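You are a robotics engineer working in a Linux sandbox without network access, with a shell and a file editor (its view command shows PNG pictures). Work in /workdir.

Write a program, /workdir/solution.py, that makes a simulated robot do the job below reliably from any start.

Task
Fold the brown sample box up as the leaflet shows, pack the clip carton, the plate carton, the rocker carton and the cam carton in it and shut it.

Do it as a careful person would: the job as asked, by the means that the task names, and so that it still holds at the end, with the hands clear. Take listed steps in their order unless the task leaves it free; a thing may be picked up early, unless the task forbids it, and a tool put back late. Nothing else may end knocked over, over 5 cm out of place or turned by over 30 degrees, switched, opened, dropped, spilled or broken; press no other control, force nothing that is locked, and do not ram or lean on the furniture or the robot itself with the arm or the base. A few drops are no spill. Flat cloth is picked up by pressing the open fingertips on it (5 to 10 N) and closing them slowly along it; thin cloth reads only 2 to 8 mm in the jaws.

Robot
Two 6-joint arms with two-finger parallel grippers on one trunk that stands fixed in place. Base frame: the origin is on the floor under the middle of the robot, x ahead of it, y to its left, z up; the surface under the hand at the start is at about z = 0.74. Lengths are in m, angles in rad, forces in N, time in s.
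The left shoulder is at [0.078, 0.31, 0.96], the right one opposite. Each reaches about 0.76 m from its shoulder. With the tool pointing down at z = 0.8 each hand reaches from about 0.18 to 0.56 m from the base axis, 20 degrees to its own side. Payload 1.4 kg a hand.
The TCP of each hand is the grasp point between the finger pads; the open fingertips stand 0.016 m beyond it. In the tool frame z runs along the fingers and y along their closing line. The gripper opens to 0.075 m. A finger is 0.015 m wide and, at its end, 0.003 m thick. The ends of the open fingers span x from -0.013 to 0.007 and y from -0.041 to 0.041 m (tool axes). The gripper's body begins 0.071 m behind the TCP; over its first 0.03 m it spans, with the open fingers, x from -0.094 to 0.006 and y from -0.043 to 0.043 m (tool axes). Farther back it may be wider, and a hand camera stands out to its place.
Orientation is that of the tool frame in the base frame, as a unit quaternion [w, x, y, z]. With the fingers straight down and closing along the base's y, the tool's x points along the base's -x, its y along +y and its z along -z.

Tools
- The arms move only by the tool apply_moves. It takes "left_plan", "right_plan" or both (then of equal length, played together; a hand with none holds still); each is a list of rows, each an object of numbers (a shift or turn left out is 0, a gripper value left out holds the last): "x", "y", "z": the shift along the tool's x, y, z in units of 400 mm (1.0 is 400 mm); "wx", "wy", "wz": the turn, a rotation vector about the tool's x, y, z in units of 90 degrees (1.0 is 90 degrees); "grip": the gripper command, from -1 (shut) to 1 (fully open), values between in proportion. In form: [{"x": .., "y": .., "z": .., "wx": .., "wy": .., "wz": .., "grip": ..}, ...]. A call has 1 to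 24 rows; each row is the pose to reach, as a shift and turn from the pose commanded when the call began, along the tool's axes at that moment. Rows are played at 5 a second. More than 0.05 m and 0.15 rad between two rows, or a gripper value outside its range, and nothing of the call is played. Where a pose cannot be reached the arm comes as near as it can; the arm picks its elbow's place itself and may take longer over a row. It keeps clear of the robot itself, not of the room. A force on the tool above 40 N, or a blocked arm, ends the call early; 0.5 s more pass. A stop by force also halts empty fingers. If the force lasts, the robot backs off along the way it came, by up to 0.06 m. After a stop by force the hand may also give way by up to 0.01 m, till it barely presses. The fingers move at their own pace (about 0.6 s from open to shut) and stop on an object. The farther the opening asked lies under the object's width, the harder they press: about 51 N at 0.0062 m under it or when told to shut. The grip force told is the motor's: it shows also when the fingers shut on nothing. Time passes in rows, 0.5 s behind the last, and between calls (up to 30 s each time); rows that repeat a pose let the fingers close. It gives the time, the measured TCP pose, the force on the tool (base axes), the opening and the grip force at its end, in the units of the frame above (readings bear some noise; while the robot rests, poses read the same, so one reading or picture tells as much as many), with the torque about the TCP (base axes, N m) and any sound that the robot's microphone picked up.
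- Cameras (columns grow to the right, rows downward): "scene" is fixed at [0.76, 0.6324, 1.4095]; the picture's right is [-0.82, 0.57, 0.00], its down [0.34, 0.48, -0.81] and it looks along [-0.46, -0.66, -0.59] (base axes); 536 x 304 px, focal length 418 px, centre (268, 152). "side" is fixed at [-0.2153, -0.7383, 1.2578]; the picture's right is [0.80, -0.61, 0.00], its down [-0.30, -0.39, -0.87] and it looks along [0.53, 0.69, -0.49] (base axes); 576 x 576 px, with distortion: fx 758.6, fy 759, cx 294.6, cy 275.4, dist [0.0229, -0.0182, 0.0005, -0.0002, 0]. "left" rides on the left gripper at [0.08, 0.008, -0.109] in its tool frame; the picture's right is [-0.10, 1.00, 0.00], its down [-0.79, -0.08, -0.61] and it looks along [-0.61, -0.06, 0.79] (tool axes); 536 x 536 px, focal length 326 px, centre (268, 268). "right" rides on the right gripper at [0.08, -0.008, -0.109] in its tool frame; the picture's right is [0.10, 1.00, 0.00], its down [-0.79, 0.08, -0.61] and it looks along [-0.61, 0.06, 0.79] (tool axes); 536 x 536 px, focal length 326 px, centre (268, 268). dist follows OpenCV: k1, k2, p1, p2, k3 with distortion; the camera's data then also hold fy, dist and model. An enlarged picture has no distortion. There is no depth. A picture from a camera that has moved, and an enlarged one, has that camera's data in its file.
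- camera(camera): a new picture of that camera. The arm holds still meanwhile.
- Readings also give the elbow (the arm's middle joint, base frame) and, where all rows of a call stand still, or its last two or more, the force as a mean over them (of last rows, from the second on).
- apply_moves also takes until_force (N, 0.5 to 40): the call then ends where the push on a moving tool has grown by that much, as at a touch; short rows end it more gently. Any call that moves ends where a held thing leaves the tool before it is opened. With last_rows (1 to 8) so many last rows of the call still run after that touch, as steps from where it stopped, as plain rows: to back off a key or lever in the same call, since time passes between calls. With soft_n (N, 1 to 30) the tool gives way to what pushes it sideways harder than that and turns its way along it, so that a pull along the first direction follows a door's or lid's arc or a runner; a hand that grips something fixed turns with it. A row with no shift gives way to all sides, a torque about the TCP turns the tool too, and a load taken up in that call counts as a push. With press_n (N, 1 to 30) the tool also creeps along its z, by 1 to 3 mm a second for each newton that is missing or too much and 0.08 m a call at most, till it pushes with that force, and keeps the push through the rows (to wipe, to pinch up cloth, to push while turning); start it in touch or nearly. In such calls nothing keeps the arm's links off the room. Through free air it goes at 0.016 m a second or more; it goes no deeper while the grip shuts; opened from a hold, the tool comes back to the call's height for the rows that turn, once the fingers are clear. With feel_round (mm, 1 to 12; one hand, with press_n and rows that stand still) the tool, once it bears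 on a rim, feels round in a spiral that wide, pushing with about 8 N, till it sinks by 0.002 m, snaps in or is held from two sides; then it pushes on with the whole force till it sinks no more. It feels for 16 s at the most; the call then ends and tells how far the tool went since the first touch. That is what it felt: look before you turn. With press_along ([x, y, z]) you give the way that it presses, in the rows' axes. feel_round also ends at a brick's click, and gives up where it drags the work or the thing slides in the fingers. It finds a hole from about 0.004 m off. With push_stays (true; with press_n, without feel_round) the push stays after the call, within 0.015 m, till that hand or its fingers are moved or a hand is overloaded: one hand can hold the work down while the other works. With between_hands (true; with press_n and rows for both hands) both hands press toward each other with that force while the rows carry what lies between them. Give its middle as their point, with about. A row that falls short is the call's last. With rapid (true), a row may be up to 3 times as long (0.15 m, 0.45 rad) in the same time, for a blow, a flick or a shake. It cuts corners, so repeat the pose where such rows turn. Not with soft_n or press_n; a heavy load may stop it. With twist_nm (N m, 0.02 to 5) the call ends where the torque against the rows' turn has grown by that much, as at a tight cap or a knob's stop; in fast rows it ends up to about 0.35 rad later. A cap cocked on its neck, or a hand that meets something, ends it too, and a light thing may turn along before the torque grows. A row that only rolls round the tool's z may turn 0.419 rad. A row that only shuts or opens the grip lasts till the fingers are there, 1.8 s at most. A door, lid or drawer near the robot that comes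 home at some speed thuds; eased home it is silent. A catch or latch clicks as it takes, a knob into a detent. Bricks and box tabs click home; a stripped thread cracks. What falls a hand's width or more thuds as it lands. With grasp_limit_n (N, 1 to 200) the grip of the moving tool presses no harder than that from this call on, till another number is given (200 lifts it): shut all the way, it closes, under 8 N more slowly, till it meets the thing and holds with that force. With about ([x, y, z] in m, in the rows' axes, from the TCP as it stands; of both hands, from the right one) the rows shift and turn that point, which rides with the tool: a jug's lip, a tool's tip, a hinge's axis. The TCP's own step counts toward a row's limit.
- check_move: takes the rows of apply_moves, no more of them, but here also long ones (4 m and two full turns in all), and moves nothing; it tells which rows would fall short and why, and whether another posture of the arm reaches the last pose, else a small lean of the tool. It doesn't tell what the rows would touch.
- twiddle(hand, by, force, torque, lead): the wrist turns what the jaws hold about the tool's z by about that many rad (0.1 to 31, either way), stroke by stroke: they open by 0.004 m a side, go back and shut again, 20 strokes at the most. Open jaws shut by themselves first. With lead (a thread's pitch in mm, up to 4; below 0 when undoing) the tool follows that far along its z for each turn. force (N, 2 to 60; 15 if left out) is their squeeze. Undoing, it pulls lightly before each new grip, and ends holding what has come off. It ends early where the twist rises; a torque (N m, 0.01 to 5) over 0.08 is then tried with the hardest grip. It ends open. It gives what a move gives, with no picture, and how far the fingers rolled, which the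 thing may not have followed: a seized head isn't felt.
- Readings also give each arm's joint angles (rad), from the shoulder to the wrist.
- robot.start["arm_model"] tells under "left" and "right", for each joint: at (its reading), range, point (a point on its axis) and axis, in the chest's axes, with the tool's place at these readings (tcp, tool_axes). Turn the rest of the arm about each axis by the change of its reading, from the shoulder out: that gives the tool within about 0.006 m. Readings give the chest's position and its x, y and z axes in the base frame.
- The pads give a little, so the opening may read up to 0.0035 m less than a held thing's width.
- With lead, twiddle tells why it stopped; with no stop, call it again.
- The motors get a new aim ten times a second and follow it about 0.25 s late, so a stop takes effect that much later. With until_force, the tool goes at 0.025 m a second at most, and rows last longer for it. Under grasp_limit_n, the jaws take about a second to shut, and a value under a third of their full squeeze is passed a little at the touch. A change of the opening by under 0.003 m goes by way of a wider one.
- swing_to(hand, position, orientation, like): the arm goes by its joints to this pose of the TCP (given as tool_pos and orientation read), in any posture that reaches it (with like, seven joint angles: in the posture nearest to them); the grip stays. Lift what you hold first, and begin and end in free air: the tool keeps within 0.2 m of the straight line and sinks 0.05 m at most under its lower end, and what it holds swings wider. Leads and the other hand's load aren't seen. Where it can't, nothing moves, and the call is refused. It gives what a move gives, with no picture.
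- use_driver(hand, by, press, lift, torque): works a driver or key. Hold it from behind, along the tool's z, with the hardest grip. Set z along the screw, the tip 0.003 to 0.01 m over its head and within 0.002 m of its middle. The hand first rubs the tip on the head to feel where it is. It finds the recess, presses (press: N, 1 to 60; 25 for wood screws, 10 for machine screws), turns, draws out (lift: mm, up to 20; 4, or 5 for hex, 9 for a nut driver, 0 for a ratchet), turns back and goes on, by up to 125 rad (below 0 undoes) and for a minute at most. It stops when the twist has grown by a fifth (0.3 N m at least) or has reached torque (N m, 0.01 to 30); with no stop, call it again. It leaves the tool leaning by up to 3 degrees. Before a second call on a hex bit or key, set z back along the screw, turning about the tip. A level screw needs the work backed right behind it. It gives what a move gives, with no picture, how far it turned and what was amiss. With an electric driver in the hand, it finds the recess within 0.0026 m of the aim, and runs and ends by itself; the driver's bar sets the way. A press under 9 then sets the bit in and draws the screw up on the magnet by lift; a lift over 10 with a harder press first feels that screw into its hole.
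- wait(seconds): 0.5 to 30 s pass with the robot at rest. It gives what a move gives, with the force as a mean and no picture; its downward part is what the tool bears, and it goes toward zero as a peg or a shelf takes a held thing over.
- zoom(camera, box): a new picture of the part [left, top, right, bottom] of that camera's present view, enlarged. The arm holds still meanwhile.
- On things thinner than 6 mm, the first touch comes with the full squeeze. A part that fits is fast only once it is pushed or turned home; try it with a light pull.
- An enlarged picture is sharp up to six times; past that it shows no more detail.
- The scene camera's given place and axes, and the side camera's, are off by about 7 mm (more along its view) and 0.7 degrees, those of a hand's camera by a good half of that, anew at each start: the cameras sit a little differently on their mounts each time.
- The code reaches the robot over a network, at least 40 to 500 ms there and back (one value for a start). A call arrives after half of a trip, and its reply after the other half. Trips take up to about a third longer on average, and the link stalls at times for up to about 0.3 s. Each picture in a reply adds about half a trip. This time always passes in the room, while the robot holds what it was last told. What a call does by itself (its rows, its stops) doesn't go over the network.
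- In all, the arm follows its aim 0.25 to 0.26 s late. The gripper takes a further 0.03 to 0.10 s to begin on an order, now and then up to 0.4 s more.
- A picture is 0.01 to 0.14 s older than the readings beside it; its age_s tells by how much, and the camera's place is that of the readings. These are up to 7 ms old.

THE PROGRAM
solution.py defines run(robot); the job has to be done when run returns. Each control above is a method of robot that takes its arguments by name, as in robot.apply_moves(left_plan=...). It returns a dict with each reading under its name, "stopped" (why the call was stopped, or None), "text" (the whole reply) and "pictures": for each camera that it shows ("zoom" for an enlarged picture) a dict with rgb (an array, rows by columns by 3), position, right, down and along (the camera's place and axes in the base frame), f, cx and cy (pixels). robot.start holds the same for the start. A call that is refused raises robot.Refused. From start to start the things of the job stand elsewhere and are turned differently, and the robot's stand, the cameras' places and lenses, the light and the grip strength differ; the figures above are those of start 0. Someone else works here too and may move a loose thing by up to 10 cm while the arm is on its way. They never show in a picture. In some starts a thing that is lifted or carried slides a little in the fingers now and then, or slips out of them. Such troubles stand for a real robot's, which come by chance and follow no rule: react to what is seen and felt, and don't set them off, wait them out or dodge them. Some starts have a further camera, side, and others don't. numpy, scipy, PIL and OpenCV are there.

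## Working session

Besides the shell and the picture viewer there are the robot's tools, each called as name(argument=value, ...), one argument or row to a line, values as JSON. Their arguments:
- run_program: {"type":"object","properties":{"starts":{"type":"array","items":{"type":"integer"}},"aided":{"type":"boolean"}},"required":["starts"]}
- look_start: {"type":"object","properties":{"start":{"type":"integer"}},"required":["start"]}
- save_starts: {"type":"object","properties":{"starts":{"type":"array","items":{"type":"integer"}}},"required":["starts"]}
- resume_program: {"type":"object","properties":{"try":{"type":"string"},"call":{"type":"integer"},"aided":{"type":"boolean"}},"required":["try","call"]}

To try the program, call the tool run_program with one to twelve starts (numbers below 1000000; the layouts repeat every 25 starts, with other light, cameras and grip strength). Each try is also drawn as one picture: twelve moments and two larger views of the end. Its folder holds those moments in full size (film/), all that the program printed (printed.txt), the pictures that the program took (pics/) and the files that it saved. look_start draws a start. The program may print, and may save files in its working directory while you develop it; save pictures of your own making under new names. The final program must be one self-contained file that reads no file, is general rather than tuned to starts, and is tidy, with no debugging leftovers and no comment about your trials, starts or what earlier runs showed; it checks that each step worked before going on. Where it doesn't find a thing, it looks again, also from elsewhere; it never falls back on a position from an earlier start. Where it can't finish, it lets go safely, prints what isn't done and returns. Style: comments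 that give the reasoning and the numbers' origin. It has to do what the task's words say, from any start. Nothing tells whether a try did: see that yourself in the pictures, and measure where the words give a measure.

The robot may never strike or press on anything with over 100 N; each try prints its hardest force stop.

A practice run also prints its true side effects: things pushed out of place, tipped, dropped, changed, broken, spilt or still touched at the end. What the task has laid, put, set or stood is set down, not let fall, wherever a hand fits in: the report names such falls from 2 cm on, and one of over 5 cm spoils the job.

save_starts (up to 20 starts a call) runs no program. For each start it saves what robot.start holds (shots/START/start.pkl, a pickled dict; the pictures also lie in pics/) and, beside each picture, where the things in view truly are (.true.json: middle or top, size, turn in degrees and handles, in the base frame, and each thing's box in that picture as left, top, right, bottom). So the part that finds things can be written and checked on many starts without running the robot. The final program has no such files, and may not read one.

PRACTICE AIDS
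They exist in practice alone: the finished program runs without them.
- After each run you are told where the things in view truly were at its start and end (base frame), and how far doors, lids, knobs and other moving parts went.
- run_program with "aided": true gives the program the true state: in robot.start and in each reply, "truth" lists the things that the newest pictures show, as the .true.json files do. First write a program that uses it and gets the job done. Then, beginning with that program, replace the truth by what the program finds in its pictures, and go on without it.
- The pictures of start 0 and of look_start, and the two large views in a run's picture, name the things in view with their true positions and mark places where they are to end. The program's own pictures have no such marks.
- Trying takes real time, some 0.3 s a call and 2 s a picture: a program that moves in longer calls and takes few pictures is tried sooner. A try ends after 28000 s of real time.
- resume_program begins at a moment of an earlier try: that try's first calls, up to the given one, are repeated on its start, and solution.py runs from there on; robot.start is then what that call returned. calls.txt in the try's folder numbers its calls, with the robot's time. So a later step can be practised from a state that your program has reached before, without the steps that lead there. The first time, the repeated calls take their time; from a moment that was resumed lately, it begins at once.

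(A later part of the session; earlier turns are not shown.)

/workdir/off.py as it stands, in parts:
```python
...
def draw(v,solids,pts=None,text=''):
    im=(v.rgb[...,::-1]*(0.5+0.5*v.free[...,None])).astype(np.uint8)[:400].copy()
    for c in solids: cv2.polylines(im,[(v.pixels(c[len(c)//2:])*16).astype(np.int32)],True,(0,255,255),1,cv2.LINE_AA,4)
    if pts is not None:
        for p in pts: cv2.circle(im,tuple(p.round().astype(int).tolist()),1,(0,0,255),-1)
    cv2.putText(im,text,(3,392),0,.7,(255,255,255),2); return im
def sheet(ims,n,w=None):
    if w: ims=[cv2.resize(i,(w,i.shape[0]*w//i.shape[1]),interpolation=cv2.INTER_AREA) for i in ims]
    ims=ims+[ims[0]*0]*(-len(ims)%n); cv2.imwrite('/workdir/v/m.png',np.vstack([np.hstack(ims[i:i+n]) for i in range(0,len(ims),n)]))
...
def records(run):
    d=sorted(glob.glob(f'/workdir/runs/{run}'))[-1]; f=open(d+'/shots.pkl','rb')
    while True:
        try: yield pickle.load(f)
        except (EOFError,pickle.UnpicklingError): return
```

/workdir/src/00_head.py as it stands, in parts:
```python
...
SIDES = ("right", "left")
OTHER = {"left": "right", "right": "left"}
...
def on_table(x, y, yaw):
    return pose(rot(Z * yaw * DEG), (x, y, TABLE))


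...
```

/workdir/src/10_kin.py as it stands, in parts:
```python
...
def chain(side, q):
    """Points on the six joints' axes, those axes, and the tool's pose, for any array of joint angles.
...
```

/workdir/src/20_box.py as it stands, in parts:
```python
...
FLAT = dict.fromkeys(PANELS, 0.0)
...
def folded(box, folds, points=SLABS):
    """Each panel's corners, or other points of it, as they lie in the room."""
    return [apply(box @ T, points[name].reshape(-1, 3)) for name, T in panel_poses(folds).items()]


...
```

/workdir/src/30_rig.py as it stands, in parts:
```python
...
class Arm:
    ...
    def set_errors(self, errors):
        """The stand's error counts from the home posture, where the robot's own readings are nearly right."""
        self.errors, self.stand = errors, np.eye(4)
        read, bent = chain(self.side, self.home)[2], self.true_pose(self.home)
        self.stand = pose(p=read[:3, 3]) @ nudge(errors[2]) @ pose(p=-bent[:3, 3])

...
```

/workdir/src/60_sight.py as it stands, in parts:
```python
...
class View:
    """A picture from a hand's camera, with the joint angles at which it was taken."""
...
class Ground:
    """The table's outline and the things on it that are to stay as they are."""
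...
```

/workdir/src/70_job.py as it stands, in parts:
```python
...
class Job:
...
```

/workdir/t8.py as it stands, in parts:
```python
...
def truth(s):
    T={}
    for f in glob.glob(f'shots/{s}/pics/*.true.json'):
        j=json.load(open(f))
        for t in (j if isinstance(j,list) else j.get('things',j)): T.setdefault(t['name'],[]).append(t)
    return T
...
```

```bash
cd /workdir && cat src/70_job.py exp/dev.py exp/aid.py exp/x.py
```

```text
# ---------------------------------------------------------------- doing a step

class Mover:
    """Takes the arms through free air."""

    def __init__(self, robot):
        self.rig, self.scene = Rig(robot), Scene()
        self.arms = self.rig.arms
        self.planner = Planner(self.arms, self.scene)

    def swing(self, side, goal):
        route = self.planner.route(side, goal)
        if route is None:
            raise Setback(f"no clear way for the {side} arm")
        for q in route:
            self.rig.swing(side, q)

    def make_room(self, side, needed):
        """Take an arm aside if it is near these balls of the other one."""
        if between(self.arms[side].balls[None], needed)[0] < 0.04:
            rests = self.planner.rests(side)
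            room = np.minimum(between(balls(side, rests, FULL_GAP), needed) - 0.03,
                              self.planner.free_room(side, rests, FULL_GAP))
            self.swing(side, rests[np.minimum(room, 0.03).argmax()])

    def sweep_of(self, side, frames, keys):
        """The balls of an arm on its way to these keys and at them."""
        q = joints_for(side, np.array([self.arms[side].pose] + [frame @ k.T for frame in frames for k in keys]))
        return balls(side, np.vstack([np.linspace(q[0], q[1], 5)[1:], q[2:]]), FULL_GAP)

    def approach(self, side, frame, first):
        if first.grip < self.arms[side].grip:
            self.rig.set_grip(side, first.grip)
        self.swing(side, self.arms[side].aim(frame, first))
        self.rig.set_grip(side, first.grip)

    def let_go(self):
        """After a stop: take the force off, open the jaws and lift the hands clear of the work."""
        def gently(arm, T, gap):
            with contextlib.suppress(Setback):
                self.rig.play({arm.side: [(T, gap)]}, 12)

        low = [arm for arm in self.arms.values() if arm.pose[2, 3] < TABLE + 0.1]
        for arm in low:
            gently(arm, arm.reading, arm.grip)
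        for arm in sorted(low, key=lambda arm: -arm.gap):
            gap = FULL_GAP if arm.gap > 6 else 12
            gently(arm, arm.command, gap)
            for _ in range(3):
                if arm.pose[2, 3] < TABLE + 0.08:
                    gently(arm, pose(p=Z * (TABLE + 0.11 - arm.pose[2, 3])) @ arm.command, gap)


class Hands:
    """Both hands at work on one step."""

    FRICTION = 0.45  # of card on this table

    def __init__(self, mover, eyes, step, plan):
        self.mover, self.rig, self.eyes, self.step, self.plan = mover, mover.rig, eyes, step, plan
        self.frame, self.side, self.helper, self.pressing = mover.scene.box, plan.side, OTHER[plan.side], {}

    def perform(self):
        frames = self.frame @ self.step.moves
        if self.plan.helps:
            self.mover.make_room(self.side, self.sweep(self.helper, self.plan.helps[0]))
            self.press(0)
        else:
            self.mover.make_room(self.helper, self.mover.sweep_of(self.side, frames, [k for _, k in outline_of(self.plan.way)]))
        self.arrive(self.side, self.plan.way)
        self.step.run(self)
        if self.pressing:
            self.mover.make_room(self.side, self.sweep(self.helper, self.pressing[self.helper], "above"))
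            self.let_up()

    def sweep(self, side, way, *phases):
        return self.mover.sweep_of(side, [self.frame], [k for phase, k in outline_of(way) if phase in phases or not phases])

    def arrive(self, side, way):
        self.mover.approach(side, self.frame, way.phases["above"][0])
        self.eyes.confirm(side, self.step.name)

    def go(self, phase, pace=25, **options):
        self.rig.go(self.frame, {self.side: self.plan.way.phases[phase]}, pace, **options)

    def swing(self, phase):
        self.mover.swing(self.side, self.rig.arms[self.side].aim(self.frame, self.plan.way.phases[phase][-1]))

    def expect_gap(self, least):
        if self.rig.arms[self.side].gap < least:
            raise Setback(f"the {self.step.name} is not in the jaws")

    def put_down(self, side, way):
        self.pressing[side], (above,), (down,) = way, *way.phases.values()
        if down.grip < above.grip:
            self.rig.go(self.frame, {side: [above._replace(T=down.T)]}, 15)
            self.rig.go(self.frame, {side: [raised(down, 0)] * 3}, 6, grasp_limit_n=30)
        else:
            self.rig.go(self.frame, {side: [raised(down, 10)]})
        self.rig.go(self.frame, {side: [raised(down, 0), down._replace(force=down.force / 4), down]}, 6)

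    def press(self, which):
        """The helping hand takes up one of its parts."""
        self.let_up()
        way = self.plan.helps[which]
        if which == 0:
            self.arrive(self.helper, way)
        else:
            self.mover.approach(self.helper, self.frame, way.phases["above"][0])
        self.put_down(self.helper, way)

    def let_up(self):
        keys = {side: [raised(down, 0), *[above._replace(T=down.T)] * 4, above]
                for side, way in self.pressing.items() for (above,), (down,) in [way.phases.values()]}
        self.pressing = {}
        if keys:
            self.rig.go(self.frame, keys, 15)

    def dismiss(self, *phases):
        """The helping hand lets go and gets out of the way of these phases."""
        self.let_up()
        self.mover.make_room(self.helper, self.sweep(self.side, self.plan.way, *phases))

    def drag(self):
        self.put_down(self.side, self.plan.way)
        self.take_along({side: way.phases["down"][0] for side, way in self.pressing.items()})
        self.let_up()

    def take_along(self, downs):
        """Keep to these keys while their frame makes the step's move.

        The soft arms trail by centimetres, so they are led by the friction to expect and then by what is still missing.
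        """
        def reached(side):
            return apply(inv(self.frame) @ self.rig.arms[side].pose, downs[side].at)

        def along(side, part):
            k = downs[side]
            pull = -self.FRICTION * k.force[2] * unit(goals[side] - starts[side])
            return k._replace(T=pose(p=leads[side]) @ blend(np.eye(4), move, part) @ k.T, force=k.force + pull)

        move, starts = self.step.moves[-1], {side: reached(side) for side in downs}
        goals, leads = {side: apply(move, start) for side, start in starts.items()}, dict.fromkeys(downs, np.zeros(3))
        for parts in (np.linspace(0, 1, 5), [1], [1], [1]):
            self.rig.go(self.frame, {side: [along(side, part) for part in parts] for side in downs}, 8)
            missing = {side: (goals[side] - reached(side)) * (1, 1, 0) for side in downs}
            if not 0.003 < max(map(np.linalg.norm, missing.values())) < 0.05:
                break
            leads = {side: leads[side] + missing[side] for side in downs}
        self.frame = self.frame @ pose(p=-np.mean(list(missing.values()), 0)) @ move
        self.rig.go(self.frame, {side: [k] for side, k in downs.items()}, 10)


# ---------------------------------------------------------------- where to put things

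class Layout:
    """Finds places on the table for the box and the cartons."""

    BOX_PLACES = np.array([on_table(*place) for place in itertools.product(
        np.arange(0.26, 0.61, 0.02), np.arange(-0.3, 0.25, 0.03), range(-70, 31, 10))])[::2]
    CARTON_SPOTS = np.array([(x, y, TABLE) for x in np.arange(0.24, 0.62, 0.02) for y in np.arange(-0.3, 0.5, 0.02)])

    def __init__(self, planner):
        self.planner, self.scene = planner, planner.scene

    def is_free(self, boxes):
        """Whether the box would lie on the table and clear of all that is to stay as it is."""
        def placed(points):
            return points @ np.swapaxes(boxes[:, :3, :3], 1, 2) + boxes[:, None, :3, 3]

        ground, rim = self.scene.ground, placed(rim_points(np.eye(4), self.scene.folds)[::4])
        clear = np.minimum(ground.distance(rim), block_distance(rim, *BEAM)).min(1) > 0.008
        return clear & (ground.on_table(placed(np.outer((0.06, 0, -0.13), Y))) > (0.03, 0.05, 0.02)).all(1)

    def place_for(self, steps):
        """A place for the box at which the first of these steps can be done, and as many as may be after it."""
        def merit(place, room_of):
            total, ease = 0, 1
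            for step in steps:
                ease = min(ease, ramp(room_of(step, place), 0, 2.5 * ROOM_NEEDED) ** 3)
                total += ease
                if ease < 0.1:
                    break
            return total / (1 + np.dot(apart(self.scene.box, place), (1, 0.2)))

        def alone(step, place):
            rated = [self.planner.rate(step.choice, side, step, place, step.folds, step.keeps_off) for side in SIDES]
            return max([-1, *rated[0].room, *rated[1].room])

        # Planning the helping hand is slow, so it is left for the places that the working hand likes.
        steps = steps[:1] + list({step.name: step for step in steps[1:]}.values())
        places = self.BOX_PLACES[self.is_free(self.BOX_PLACES)]
        hopes, merits = np.array([merit(place, alone) for place in places]), np.zeros(len(places))
        for i in np.argsort(-hopes):
            if hopes[i] <= 1.1 * merits.max() or np.count_nonzero(merits > 0.7) > 20:
                break
            merits[i] = merit(places[i], lambda step, place: self.planner.plan(step, place).room)
        if not merits.any():
            raise Setback(f"the {steps[0].name} is out of reach wherever the box lies")
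        return places[merits.argmax()]

    def slide_toward(self, goal):
        """A slide that takes the box to a goal, or as far toward it as the hands can follow."""
        scene, options = self.scene, []
        for part in (1, 0.5, 0.25):
            kind = Shift if is_locked(scene.folds) else Slide
            step = kind(scene.folds, blend(np.eye(4), inv(scene.box) @ goal, part))
            options.append((step, self.planner.plan(step, scene.box)))
            if options[-1][1].room > ROOM_NEEDED:
                break
        return max(options, key=lambda option: option[1].room)

    def zone(self, step, plan, box):
        """Centres and radii of balls that fill the space which a step takes up just above the table."""
        parts = [(plan.side, plan.way)] + [(OTHER[plan.side], way) for way in plan.helps]
        keys = [(side, stacked([k for _, k in outline_of(way)])) for side, way in parts]
        centres = np.vstack([balls(side, joints_for(side, box @ move @ k.T), k.gap) for side, k in keys for move in step.moves])
        centres, radii = centres.reshape(-1, 3), np.tile(RADII, len(centres))
        if step.name == "box":
            rim = np.vstack([rim_points(box @ blend(*step.moves, part), step.folds)[::3] for part in np.linspace(0.25, 1, 4)])
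            centres, radii = np.vstack([centres, rim]), np.r_[radii, np.full(len(rim), -0.002)]
        low = centres[:, 2] - radii < TABLE + 0.03
        return centres[low], radii[low]

    def moves_of(self, name, merit_of):
        """Steps with their plans that take a carton to free spots on the table, the best spots first."""
        scene, spots = self.scene, self.CARTON_SPOTS
        source, others = scene.cartons[name], [(9, 9, 9)] + [T[:3, 3] for other, T in scene.cartons.items() if other != name]
        to_box = distance_to(footprint(folded(scene.box, scene.folds)))

        def room(points):
            return np.minimum.reduce([scene.ground.on_table(points), scene.ground.clearance(points),
                                      sample(to_box, cells_of(points)), cdist(points, others).min(1) - 0.035])

        spots = spots[room(spots) > 0.045]
        stretch = np.maximum(cdist(spots[:, :2], [base[:2] for base in ARM_BASE.values()]).min(1) - 0.45, 0)
        merits = merit_of(spots) + np.minimum(room(spots), 0.07) - stretch
        spots = [spots[i] for i in np.argsort(-merits)[:120:2] if np.isfinite(merits[i])]
        carries = (Carry(scene.folds, name, inv(scene.box) @ source, inv(scene.box) @ on_table(*spot[:2], yaw))
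                   for spot in spots for yaw in (0, -45, 45))
        drags = (Drag(scene.folds, name, inv(scene.box) @ source, inv(scene.box) @ pose(source[:3, :3], spot), scene.box)
                 for spot in sorted(spots, key=lambda spot: np.linalg.norm(spot - source[:3, 3]))
                 if room(np.linspace(source[:3, 3], spot, 12)[3:]).min() > 0.025)
        for step in itertools.chain(carries, drags):
            plan = self.planner.plan(step, scene.box)
            if plan.room > ROOM_NEEDED:
                yield step, plan

    def clearing(self, centres, radii):
        """A move for a carton that lies within these balls; None if there is none."""
        def merit_of(spots):
            room = (cdist(spots[:, :2], centres[:, :2]) - radii).min(1)
            return np.where(room > 0.045, np.minimum(room, 0.12), -np.inf)

        blocking = [name for name, carton in self.scene.cartons.items()
                    if name not in self.scene.packed and carton_distance(centres, radii, carton).min(initial=1) < 0.003]
        return next((move for name in blocking for move in self.moves_of(name, merit_of)), None)

    def packing(self):
        """The next move toward having all the cartons in the box."""
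        scene, packed = self.scene, self.scene.packed
        slots = [pose(p=np.array((*slot, CARD)) * MM) for slot in SLOTS]
        slots = [slot for slot in slots if all(apart(slot, carton)[0] > 0.035 for carton in packed.values())]

        def stowing(name, source):
            steps = [Carry(scene.folds, name, source, slot) for slot in slots]
            return min(((step, self.planner.plan(step, scene.box)) for step in steps), key=lambda move: move[1].cost)

        def nearness(spots):
            return -np.linalg.norm(spots - scene.box[:3, 3], axis=-1) / 2

        loose = sorted(scene.cartons.keys() - packed.keys(), key=lambda name: -nearness(scene.cartons[name][:3, 3]))
        for name in loose:
            step, plan = stowing(name, inv(scene.box) @ scene.cartons[name])
            if plan.room > ROOM_NEEDED:
                return step, plan
        for name in loose:
            for step, plan in self.moves_of(name, nearness):
                if isinstance(step, Drag) or stowing(name, step.target)[1].room > 2 * ROOM_NEEDED:
                    return step, plan
        raise Setback("out of reach: " + ", ".join(loose))


# ---------------------------------------------------------------- the job

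class Job:
    def __init__(self, robot):
        self.mover = Mover(robot)
        self.scene, self.planner = self.mover.scene, self.mover.planner
        self.eyes, self.layout = Eyes(self.mover), Layout(self.planner)
        self.place, self.slack = None, dict(FLAT)

    def choose(self):
        """The next step and its plan; None if the job is done."""
        scene, steps = self.scene, agenda(self.scene.folds, self.slack)
        if not steps:
            return None
        move = steps[0], self.planner.plan(steps[0], scene.box)
        if move[1].room < ROOM_NEEDED:
            if self.place is None or self.planner.plan(steps[0], self.place).room < ROOM_NEEDED:
                self.place = self.layout.place_for(steps)
            if np.dot(apart(self.place, scene.box), (1, 0.1)) > 0.008 or move[1].room < 0:
                move = self.layout.slide_toward(self.place)
        if move[1].room < 0:
            raise Setback(f"the {move[0].name} is out of reach")
        if isinstance(move[0], Shut) and len(scene.packed) < len(CARTON_COLOURS):
            return self.layout.packing()
        return self.layout.clearing(*self.layout.zone(*move, scene.box)) or move

    def attempt(self, step, plan):
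        scene, earlier = self.scene, (self.scene.box, dict(self.scene.folds))
        try:
            Hands(self.mover, self.eyes, step, plan).perform()
            scene.folds.update(step.result)
            if step.name == "box":
                scene.move_box(scene.box @ step.moves[-1])
            elif step.name in scene.cartons:
                scene.cartons[step.name] = scene.box @ step.target
        except Setback as setback:
            print(f"{step.name}: {setback}")
            self.mover.let_go()
        if step.name in scene.cartons:
            self.eyes.look_at_carton(step.name)
        else:
            self.eyes.look_at_box(step.name, earlier)
        if step.result.get(step.name, 0) > 80:
            self.slack[step.name] = min(self.slack[step.name] + 1.5, 9)

    def work(self):
        for _ in range(70):
            move = self.choose()
            if move is None:
                return
            self.attempt(*move)


import pickle,time,traceback
TXT=open('texts.txt','w'); LOG=open('log.txt','w'); PK=open('shots.pkl','wb')
np.set_printoptions(precision=3,suppress=True,linewidth=200)
def log(*a):
    print(' '.join(map(str,a)).replace("'",'').replace('right ','R').replace('left ','L').replace('np.float64','').replace(' carton','').replace('. ',' ').replace('.]',']'),file=LOG); LOG.flush()
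TRUTH={}; NOW=[0]; CALLS=[0]; TAG=['']; JOB=[]
_call=Rig.call
def take(r):
    NOW[0]=r.get('time',NOW[0])
    for t in r.get('truth',[]): TRUTH[t['name'].replace('brown sample box','').strip()]=dict(t,t=NOW[0])
def dump(**d): pickle.dump(d,PK); PK.flush()
def state(): s=JOB[0].scene; return dict(box=s.box,folds=dict(s.folds),cartons=dict(s.cartons))
def call(self,name,**a):
    try: r=_call(self,name,**a)
    except Setback as e: log('  REFUSED',e,a.get('hand'),*[x.q.round(2) for x in self.arms.values()],np.round(a.get('like',0),2)); raise
    CALLS[0]+=1; take(r)
    print(CALLS[0],name,r['text'],file=TXT,flush=True)
    for l in r['text'].split('\n'):
        if not l.startswith(('left_','right_','time','chest','taken','left joints','right joints','stops so')) and 'times; it has' not in l: log('  NOTE',l[:160])
    if r.get('pictures') and a['camera'] in SIDES:
        dump(kind='shot',cam=a['camera'],pic=r['pictures'][a['camera']],read={h:(x.q,x.gap) for h,x in self.arms.items()},truth=dict(TRUTH),t=NOW[0],tag=TAG[0],call=CALLS[0],**state())
    return r
Rig.call=call
def angles(age=0): return {k:v['now'] for k,v in TRUTH.items() if 'now' in v and v['t']>=NOW[0]-age}
def true_box():
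    b=TRUTH['']; return on_table(*b['centre'][:2],b['yaw']-180)
SEEN={}
def changes(A,SEEN=SEEN,tol=2.5):
    d={k:round(v) for k,v in A.items() if abs(v-SEEN.get(k,0))>tol}; SEEN.update(d); return d
FIXED={}
def zoom(job,cam,at=(0,0,30),size=0.35):
    rig=job.mover.rig
    if cam not in FIXED: FIXED[cam]=rig.call('camera',camera=cam)['pictures'][cam]
    c=FIXED[cam]; p=apply(job.scene.box,np.array(at)*MM)
    d=np.array([c['right'],c['down'],c['along']])@(p-c['position']); u,v=c['cx']+c['f']*d[0]/d[2],c['cy']+c['f']*d[1]/d[2]
    H,W=c['rgb'].shape[:2]; b=min(H/2,c['f']*size/2/d[2]); a=b*W/H
    u=np.clip(u,a,W-a); v=np.clip(v,b,H-b)
    rig.call('zoom',camera=cam,box=[int(u-a),int(v-b),int(u+a),int(v+b)])
FILM={}; PHASE=['']
def ints(v): return ','.join(str(int(round(x))) for x in v)
def state_of(h,side,k):
    arm=h.rig.arms[side]; Bi=inv(h.frame)
    return f'err {ints((apply(Bi@arm.pose,k.at)-apply(k.T,k.at))/MM)} gap {arm.gap:.0f}/{k.gap:.0f} sq {arm.squeeze:.0f} F {ints(Bi[:3,:3]@arm.force)}'
_go=Hands.go
def go(self,phase,*a,**k):
    PHASE[0]=phase; _go(self,phase,*a,**k); more=''
    f=FILM.get(type(self.step).__name__+'.'+phase)
    if f: zoom(JOB[0],*f); more=changes(angles(),PHASE_SEEN)
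    log(f'    {phase}:',state_of(self,self.side,self.plan.way.phases[phase][-1]),more)
Hands.go=go; PHASE_SEEN={}
def describe(w):
    R=list(w.phases.values())[1][0].T; return f'cam {bearing(R[:,0]):.0f} lean {math.acos(-R[2,2]*.99999)/DEG:.0f}>{bearing(-R[:,2]):.0f} x{R[0,3]/MM:.0f}'
def pl(T): return ints(place_of(T)*(1000,1000,1))
_attempt=Job.attempt; _perform=Hands.perform
def perform(self):
    PHASE[0]='approach'
    try: _perform(self)
    except Setback as e: log('  SETBACK',PHASE[0],str(e)[:90]); raise
Hands.perform=perform
def attempt(self,step,plan):
    to=self.scene.box@step.moves[-1] if step.name=='box' else self.scene.box@step.target if hasattr(step,'target') else None
    log(f'#{CALLS[0]} {type(step).__name__} {step.name} {plan.side[0]}{plan.room/MM:.0f}',describe(plan.way),'|',*map(describe,plan.helps),'' if to is None else 'to '+pl(to))
    dump(kind='step',type=type(step).__name__,name=step.name,result=step.result,call=CALLS[0],**state()); TAG[0]=step.name
    _attempt(self,step,plan); s=self.scene
    log('  =>',pl(s.cartons[step.name]) if step.name in s.cartons else pl(s.box),changes(s.folds),extra(self))
def extra(job): return ''
Job.attempt=attempt
_bearings=Eyes.get_bearings
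def bearings(self):
    _bearings(self); dump(kind='cal',errors={h:a.errors for h,a in self.arms.items()},ground=vars(self.scene.ground),**state()); log('box',pl(self.scene.box),{n:pl(c) for n,c in self.scene.cartons.items()})
    if '' in TRUTH: GAUGE[0]=pose(p=self.scene.box[:3,3]-true_box()[:3,3])
Eyes.get_bearings=bearings; GAUGE=[np.eye(4)]
def main(job): job.eyes.get_bearings(); job.work(); log('DONE')
def run(robot):
    if not all(h in robot.start.get('pictures',{}) for h in SIDES):
        pics={}
        for h in SIDES: r=robot.camera(camera=h); pics[h]=r['pictures'][h]
        robot.start.update(robot.wait(seconds=0.5)); robot.start['pictures']=pics
    take(robot.start); job=Job(robot); JOB.append(job); dump(kind='start',start=robot.start); t=time.time()
    try: main(job)
    except Setback as e: log('GAVE UP',e)
    except Exception: log(traceback.format_exc())
    log(f'end {NOW[0]:.0f}s real {time.time()-t:.0f}s calls {CALLS[0]}')
def track(self,views,name,earlier):
    if len(angles(15))<14: self.mover.rig.call('camera',camera='scene')
    self.scene.move_box(GAUGE[0]@true_box()); self.scene.folds.update(angles(15))
def confirm(self,side,name):
    TAG[0]='confirm '+name; self.picture(side); TAG[0]=name
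Eyes.track=track; Eyes.confirm=confirm
COUNT={}
_attempt2=Job.attempt
def attempt2(self,step,plan):
    k=(type(step).__name__,step.name); COUNT[k]=COUNT.get(k,0)+1
    if COUNT[k]>{'Pinch':6,'Slide':9,'Shift':8,'Carry':5,'Shut':1,'Roll':1}.get(k[0],3): raise Setback(f'too many {k}')
    _attempt2(self,step,plan)
Job.attempt=attempt2
for p in 'Ear.sweep Roll.raise Roll.over Roll.tuck Roll.shut Pinch.fold LiftLid.lift Shut.raise Shut.over Shut.wings Shut.flap Shut.home Shut.leave'.split(): FILM[p]=('scene',(0,0,40),0.3)
```

```bash
cd /workdir && cat off.py lg.py tr.py res.py mont.py
```

```text
"""offline harness: rebuild views of a run"""
import os
os.environ['OMP_NUM_THREADS']='1'; os.environ['OPENBLAS_NUM_THREADS']='1'
import sys,glob,pickle,time
for f in sorted(glob.glob('/workdir/src/*.py')): exec(compile(open(f).read(),f,'exec'))
np.set_printoptions(precision=3,suppress=True,linewidth=200)
def load(run):
    d=sorted(glob.glob(f'/workdir/runs/{run}*'))[-1]; D=pickle.load(open(d+'/shots.pkl','rb'))
    class R: start=D['start']
    job=Job(R); job.arms=job.mover.arms; views=[]
    for s in D['shots']:
        if s['cam'] not in SIDES or s['zoom']: continue
        for h,a in job.arms.items(): a.reading,a.gap=s['read'][h]; a.q=joints_for(h,a.reading)
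        v=View(job.arms[s['cam']],job.arms[OTHER[s['cam']]],s['pic']); v.rgb=s['pic']['rgb']; v.truth=s['truth']; v.t=s['t']; v.shot=s; views.append(v)
    return job,views,D
def draw(v,solids,pts=None,text=''):
    im=(v.rgb[...,::-1]*(0.5+0.5*v.free[...,None])).astype(np.uint8)[:400].copy()
    for c in solids: cv2.polylines(im,[(v.pixels(c[len(c)//2:])*16).astype(np.int32)],True,(0,255,255),1,cv2.LINE_AA,4)
    if pts is not None:
        for p in pts: cv2.circle(im,tuple(p.round().astype(int).tolist()),1,(0,0,255),-1)
    cv2.putText(im,text,(3,392),0,.7,(255,255,255),2); return im
def sheet(ims,n,w=None):
    if w: ims=[cv2.resize(i,(w,i.shape[0]*w//i.shape[1]),interpolation=cv2.INTER_AREA) for i in ims]
    ims=ims+[ims[0]*0]*(-len(ims)%n); cv2.imwrite('/workdir/v/m.png',np.vstack([np.hstack(ims[i:i+n]) for i in range(0,len(ims),n)]))
def loadcal(run):
    job,views,D=load(run); E,job.scene.box=pickle.load(open(f'/workdir/v/err_{run}.pkl','rb'))
    for h,a in job.arms.items(): a.set_errors(E[h])
    for v in views: v.camera=v.arm.camera_pose(v.q)
    return job,views,D
SURVEYS='054_start4 054_start5 054_start6 054_start9 054_start12 054_start16 054_start18 054_start21 053_start22'.split()
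def topmap(views,ground=None,k=2):
    ch=[from_above(views,lambda v:v.rgb[...,c]) for c in (2,1,0)]
    im=np.dstack([m.sum(0)/np.maximum(s.sum(0),1) for m,s in ch]).astype(np.uint8)
    im=cv2.resize(im,None,fx=k,fy=k)
    if ground is not None:
        for m,c in ((ground.inside>0,(0,255,0)),(ground.to_clutter==0,(0,0,255))):
            cs,_=cv2.findContours(cv2.resize(m.astype(np.uint8),None,fx=k,fy=k,interpolation=0),cv2.RETR_LIST,cv2.CHAIN_APPROX_NONE); cv2.drawContours(im,cs,-1,c,1)
        for f,L in ground.leaflets: poly(im,apply(f,[(0,-L/2,0),(0,L/2,0),(.03,0,0)]),(255,0,255),k)
    return im
def poly(im,p,c,k=2): cv2.polylines(im,[(((cells_of(np.array(p))+.5)*k-.5)*16).astype(np.int32)],True,c,1,cv2.LINE_AA,4)
def upright(im,text='',k=2):
    im=im[50*k:220*k,60*k:300*k][::-1,::-1].copy(); cv2.putText(im,text,(3,18),0,.6,(0,255,255),2); return im
def records(run):
    d=sorted(glob.glob(f'/workdir/runs/{run}'))[-1]; f=open(d+'/shots.pkl','rb')
    while True:
        try: yield pickle.load(f)
        except (EOFError,pickle.UnpicklingError): return
"""lg.py run [pattern]: one line a step; phases for steps that match the pattern"""
import sys,glob,re
for d in sorted(glob.glob(f'runs/{sys.argv[1]}')):
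    print('=====',d); pat=sys.argv[2] if len(sys.argv)>2 else None
    for b in re.split(r'\n(?=#|GAVE|end|DONE|Trace)',open(d+'/log.txt').read()):
        L=b.strip().split('\n')
        if pat:
            if re.search(pat,L[0]): print('\n'.join(l for l in L if len(sys.argv)<4 or not l.startswith('    ') or re.search(sys.argv[3],l)))
        elif L[0].startswith('Trace'): print(b[-700:])
        elif L[0].startswith('box'): print(L[0][:20])
        else: print(re.sub(r' cam .*?(?= to |$)','',L[0]),*[l.strip()[:70 if 'SETB' in l else 200] for l in L[1:] if not l.startswith('    ') and 'NOTE stopped' not in l])
"""tr.py run first last [side]: fingertip places (box frame) by call"""
from off import *
import re,json
run,a,b=sys.argv[1],int(sys.argv[2]),int(sys.argv[3]); S={}
for r in records(run):
    if r['kind']=='start': arms={h:Arm(h,r['start']) for h in SIDES}
    if r['kind']=='cal': [arms[h].set_errors(r['errors'][h]) for h in SIDES]
    if r.get('call',1e9)<=a: S=r
    if r.get('call',0)>a: break
for blk in re.split(r'\n(?=\d+ [a-z_]+ )',open(f'runs/{run}/texts.txt').read()):
    n=int(blk.split()[0])
    if a<=n<=b and 'joint angles' in blk:
        d={l.split(':')[0]:json.loads(l.split(':')[1]) for l in blk.split('\n') if l.startswith(('left_','right_'))}; o=[]
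        for h in (sys.argv[4:] or SIDES):
            A=arms[h]; A.read(d); T=inv(S['box'])@A.pose
            o.append(f"{h[0]} {(apply(T,(0,0,.016))/MM).round().astype(int)} g{A.gap:.0f} sq{A.squeeze:.0f} F{(inv(S['box'])[:3,:3]@A.force).round().astype(int)}")
        print(n,blk.split()[1][:5],*[re.sub(' +',' ',x) for x in o],*[l for l in blk.split('\n') if 'heard' in l])
"""res.py run call: write exp/state.py with what the program knew at that call"""
from off import *
import base64,zlib
run,call=sys.argv[1],int(sys.argv[2]); S={}
for r in records(run):
    if r['kind']=='cal': S['errors']=r['errors']; S['ground']={k:np.float16(np.minimum(v,.2)) if isinstance(v,np.ndarray) else v for k,v in r['ground'].items()}
    if r.get('call',1e9)<=call: S.update({k:r[k] for k in('box','folds','cartons')})
open('exp/state.py','w').write(f'''import base64,zlib
STATE=pickle.loads(zlib.decompress(base64.b64decode({base64.b64encode(zlib.compress(pickle.dumps(S)))!r})))
def _bearings(self):
    s=self.scene; s.box,s.folds,s.cartons=STATE['box'],STATE['folds'],STATE['cartons']; s.ground=Ground.__new__(Ground); CALLS[0]={call}; SEEN.update(s.folds); PHASE_SEEN.update(s.folds)
    vars(s.ground).update({{k:np.float32(v) if isinstance(v,np.ndarray) else v for k,v in STATE['ground'].items()}})
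    for h,a in self.arms.items(): a.set_errors(STATE['errors'][h])
''')
import sys,glob,cv2,numpy as np,os
d=sorted(glob.glob('runs/'+(sys.argv[1] if len(sys.argv)>1 and sys.argv[1]!='-' else '')+'*'),key=lambda s:int(s[5:].split('_')[0]))[-1]
pat=sys.argv[2] if len(sys.argv)>2 else ''
fs=[f for f in sorted(glob.glob(d+'/pics/*'+pat.replace('sq','zoom')+'.png')) if '/000_' not in f]
if pat=='sq': fs=[f for f in fs if (lambda s:abs(s[0]-s[1])<20)(cv2.imread(f).shape)]
fs=(eval('fs['+sys.argv[3]+']') if ':' in sys.argv[3] else [fs[int(i)] for i in sys.argv[3].split(',')]) if len(sys.argv)>3 else fs[-8:]
w=int(sys.argv[4]) if len(sys.argv)>4 else 330; n=min(len(fs),1340//w)
ims=[]
for f in fs:
    im=cv2.imread(f); im=cv2.resize(im,(w,im.shape[0]*w//im.shape[1]),interpolation=cv2.INTER_AREA); cv2.putText(im,os.path.basename(f)[:-4],(3,14),0,.5,(0,255,255),1); ims.append(im)
h=max(i.shape[0] for i in ims); ims=[np.pad(i,((0,h-i.shape[0]),(0,0),(0,0))) for i in ims]; ims+=[ims[0]*0]*(-len(ims)%n)
cv2.imwrite('v/m.png',np.vstack([np.hstack(ims[i:i+n]) for i in range(0,len(ims),n)])); print(d,len(fs))
```

```bash
cd /workdir && cat > ds.py <<'EOF'
"""dataset of looks: for each step, the views after it with truth"""
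from off import *
def true_state(truth,t,gauge,age=20):
    b=truth['']; return gauge@on_table(*b['centre'][:2],b['yaw']-180),{**FLAT,**{k:v['now'] for k,v in truth.items() if 'now' in v}}
def episodes(run):
    eps=[]; ep=None
    for r in records(run):
        if r['kind']=='start':
            class R: start=r['start']
            job=Job(R); arms=job.mover.arms
        if r['kind']=='cal':
            for h in SIDES: arms[h].set_errors(r['errors'][h])
            job.scene.ground=Ground.__new__(Ground); vars(job.scene.ground).update(r['ground'])
        if r['kind']=='step':
            if ep: ep['after']=r
            ep=dict(step=r,shots=[],confirms=[],job=job,run=run); eps.append(ep)
        if r['kind']=='shot' and ep: ep['confirms' if r['tag'].startswith('confirm') else 'shots'].append(r)
    return [e for e in eps if 'after' in e]
def view_of(job,s):
    arms=job.mover.arms
    for h,a in arms.items(): a.q,a.gap=s['read'][h]; a.reading=chain(h,a.q)[2]
    v=View(arms[s['cam']],arms[OTHER[s['cam']]],s['pic']); v.rgb=s['pic']['rgb']; v.shot=s; return v
EOF
cat > t30.py <<'EOF'
from ds import *
for run in sorted(os.listdir('runs')):
    if run[:3] in('055','058'):
        E=episodes(run); print(run,len(E),' '.join(e['step']['type'][:2] for e in E))
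E=episodes('058_start12'); ims=[]
for i in (12,17,22,29):
    e=E[i]
    for s in e['shots'][:2]: v=view_of(e['job'],s); ims.append(draw(v,[],text=f"{i} {e['step']['name']}")[:380])
sheet(ims[:6],3,450)
EOF
python3 t30.py
```

```text
055_start11 25 Sl Pi Pi Pi Pi Pi Pi Pi Pi Ea Ea Ea Ea Pi Pi Pi Sl Ro Sl Sl Ea Sl Sl Sl Sl
055_start22 21 Ca Ca Ca Sl Pi Pi Pi Pi Pi Pi Pi Pi Pi Ea Ca Sl Sl Sl Sl Ea Ea
055_start5 16 Pi Pi Pi Pi Pi Pi Pi Pi Pi Pi Pi Ea Ea Ea Ea Ea
055_start6 16 Pi Pi Pi Ca Ca Sl Pi Pi Pi Pi Ea Pi Ea Pi Ea Pi
058_start11 20 Sl Pi Pi Pi Pi Pi Sl Pi Pi Pi Pi Pi Ea Ea Ea Ea Pi Pi Pi Sl
058_start12 45 Ca Sl Sl Pi Pi Pi Pi Pi Pi Pi Pi Pi Pi Pi Ea Ea Ea Ea Pi Pi Pi Pi Pi Pi Sl Ro Sh Pi Pi Pi Pi Pi Sh Pi Pi Pi Pi Pi Pi Sh Pi Pi Pi Pi Li
058_start22 28 Ca Ca Sl Sl Pi Pi Pi Pi Ca Ca Sl Ca Sl Pi Pi Pi Pi Pi Pi Ea Ea Ea Ea Ea Pi Pi Pi Sl
058_start5 13 Pi Pi Pi Pi Pi Pi Pi Pi Pi Pi Pi Pi Ca
058_start6 22 Pi Pi Ca Ca Sl Pi Pi Pi Pi Pi Pi Pi Pi Pi Ea Ea Ea Ea Ea Pi Pi Pi
058_start9 26 Pi Pi Pi Pi Pi Sl Pi Pi Pi Pi Pi Pi Sl Ea Ea Ea Ea Ea Ea Ca Pi Pi Pi Pi Pi Pi
```

View /workdir/v/m.png

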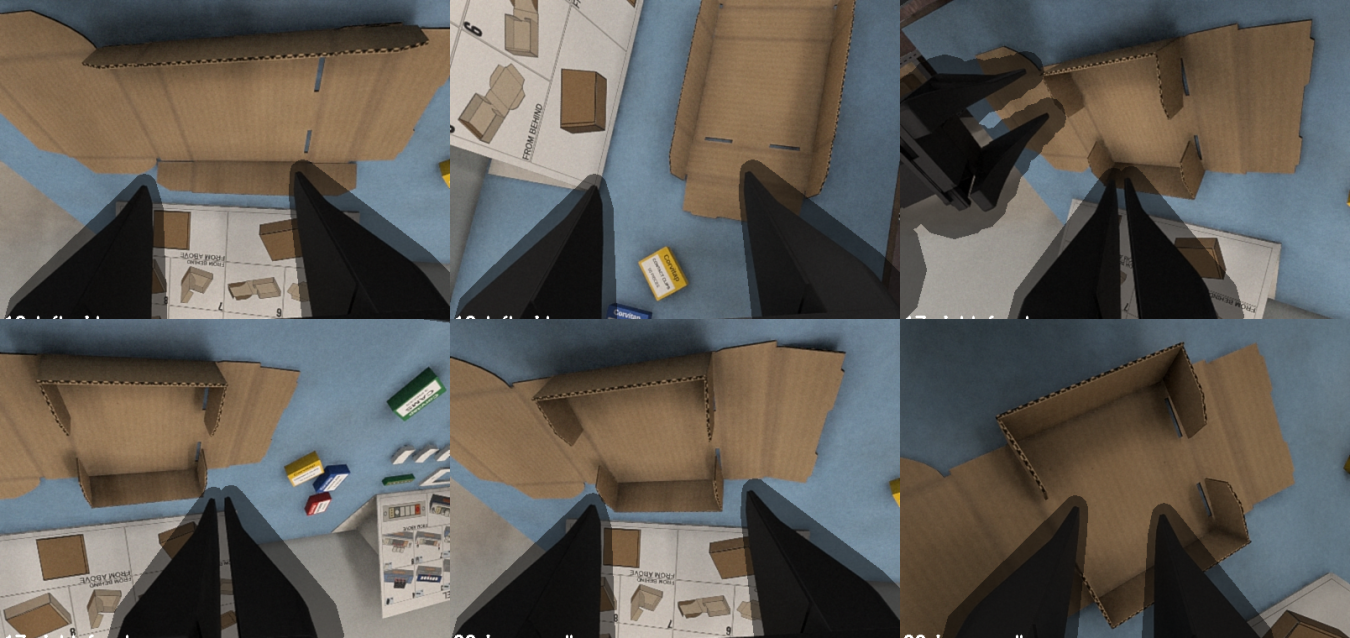

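```bash
cd /workdir && cat > t31.py <<'EOF'
from ds import *
E=episodes('058_start12'); ims=[]
def energy(v):
    gx,gy=np.gradient(v.light); return np.sqrt(cv2.GaussianBlur(gx*gx+gy*gy,(0,0),1.5))
for i,k in ((17,1),(22,1),(43,0)):
    e=E[i]; s=e['shots'][k]; v=view_of(e['job'],s); a=e['after']
    im=draw(v,folded(a['box'],a['folds']))[:330]; en=energy(v); print(np.percentile(en[v.card>0.9],(25,50,75,90,99)),{k:round(x) for k,x in a['folds'].items()})
    ims+=[im,cv2.cvtColor((np.clip(en/0.15,0,1)*255).astype(np.uint8),8)[:330]]
sheet(ims,2)
EOF
python3 t31.py
```

```text
[0.013 0.018 0.036 0.095 0.214] {'base': 0, 'front wall': 0, 'wall top': 0, 'inner wall': 0, 'back wall': 0, 'lid': 0, 'lid flap': 0, 'left side': 77, 'left front ear': 93, 'left back ear': 89, 'left lid wing': 0, 'right side': 80, 'right front ear': 94, 'right back ear': 96, 'right lid wing': 0}
[0.012 0.015 0.024 0.062 0.253] {'base': 0, 'front wall': 0, 'wall top': 16, 'inner wall': 2, 'back wall': 0, 'lid': 0, 'lid flap': 0, 'left side': 77, 'left front ear': 94, 'left back ear': 89, 'left lid wing': 0, 'right side': 80, 'right front ear': 93, 'right back ear': 95, 'right lid wing': 0}
[0.013 0.017 0.025 0.054 0.224] {'base': 0, 'front wall': 90, 'wall top': 73, 'inner wall': 106, 'back wall': 0, 'lid': 0, 'lid flap': 64, 'left side': 88, 'left front ear': 90, 'left back ear': 89, 'left lid wing': 92, 'right side': 88, 'right front ear': 90, 'right back ear': 94, 'right lid wing': 92}
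```

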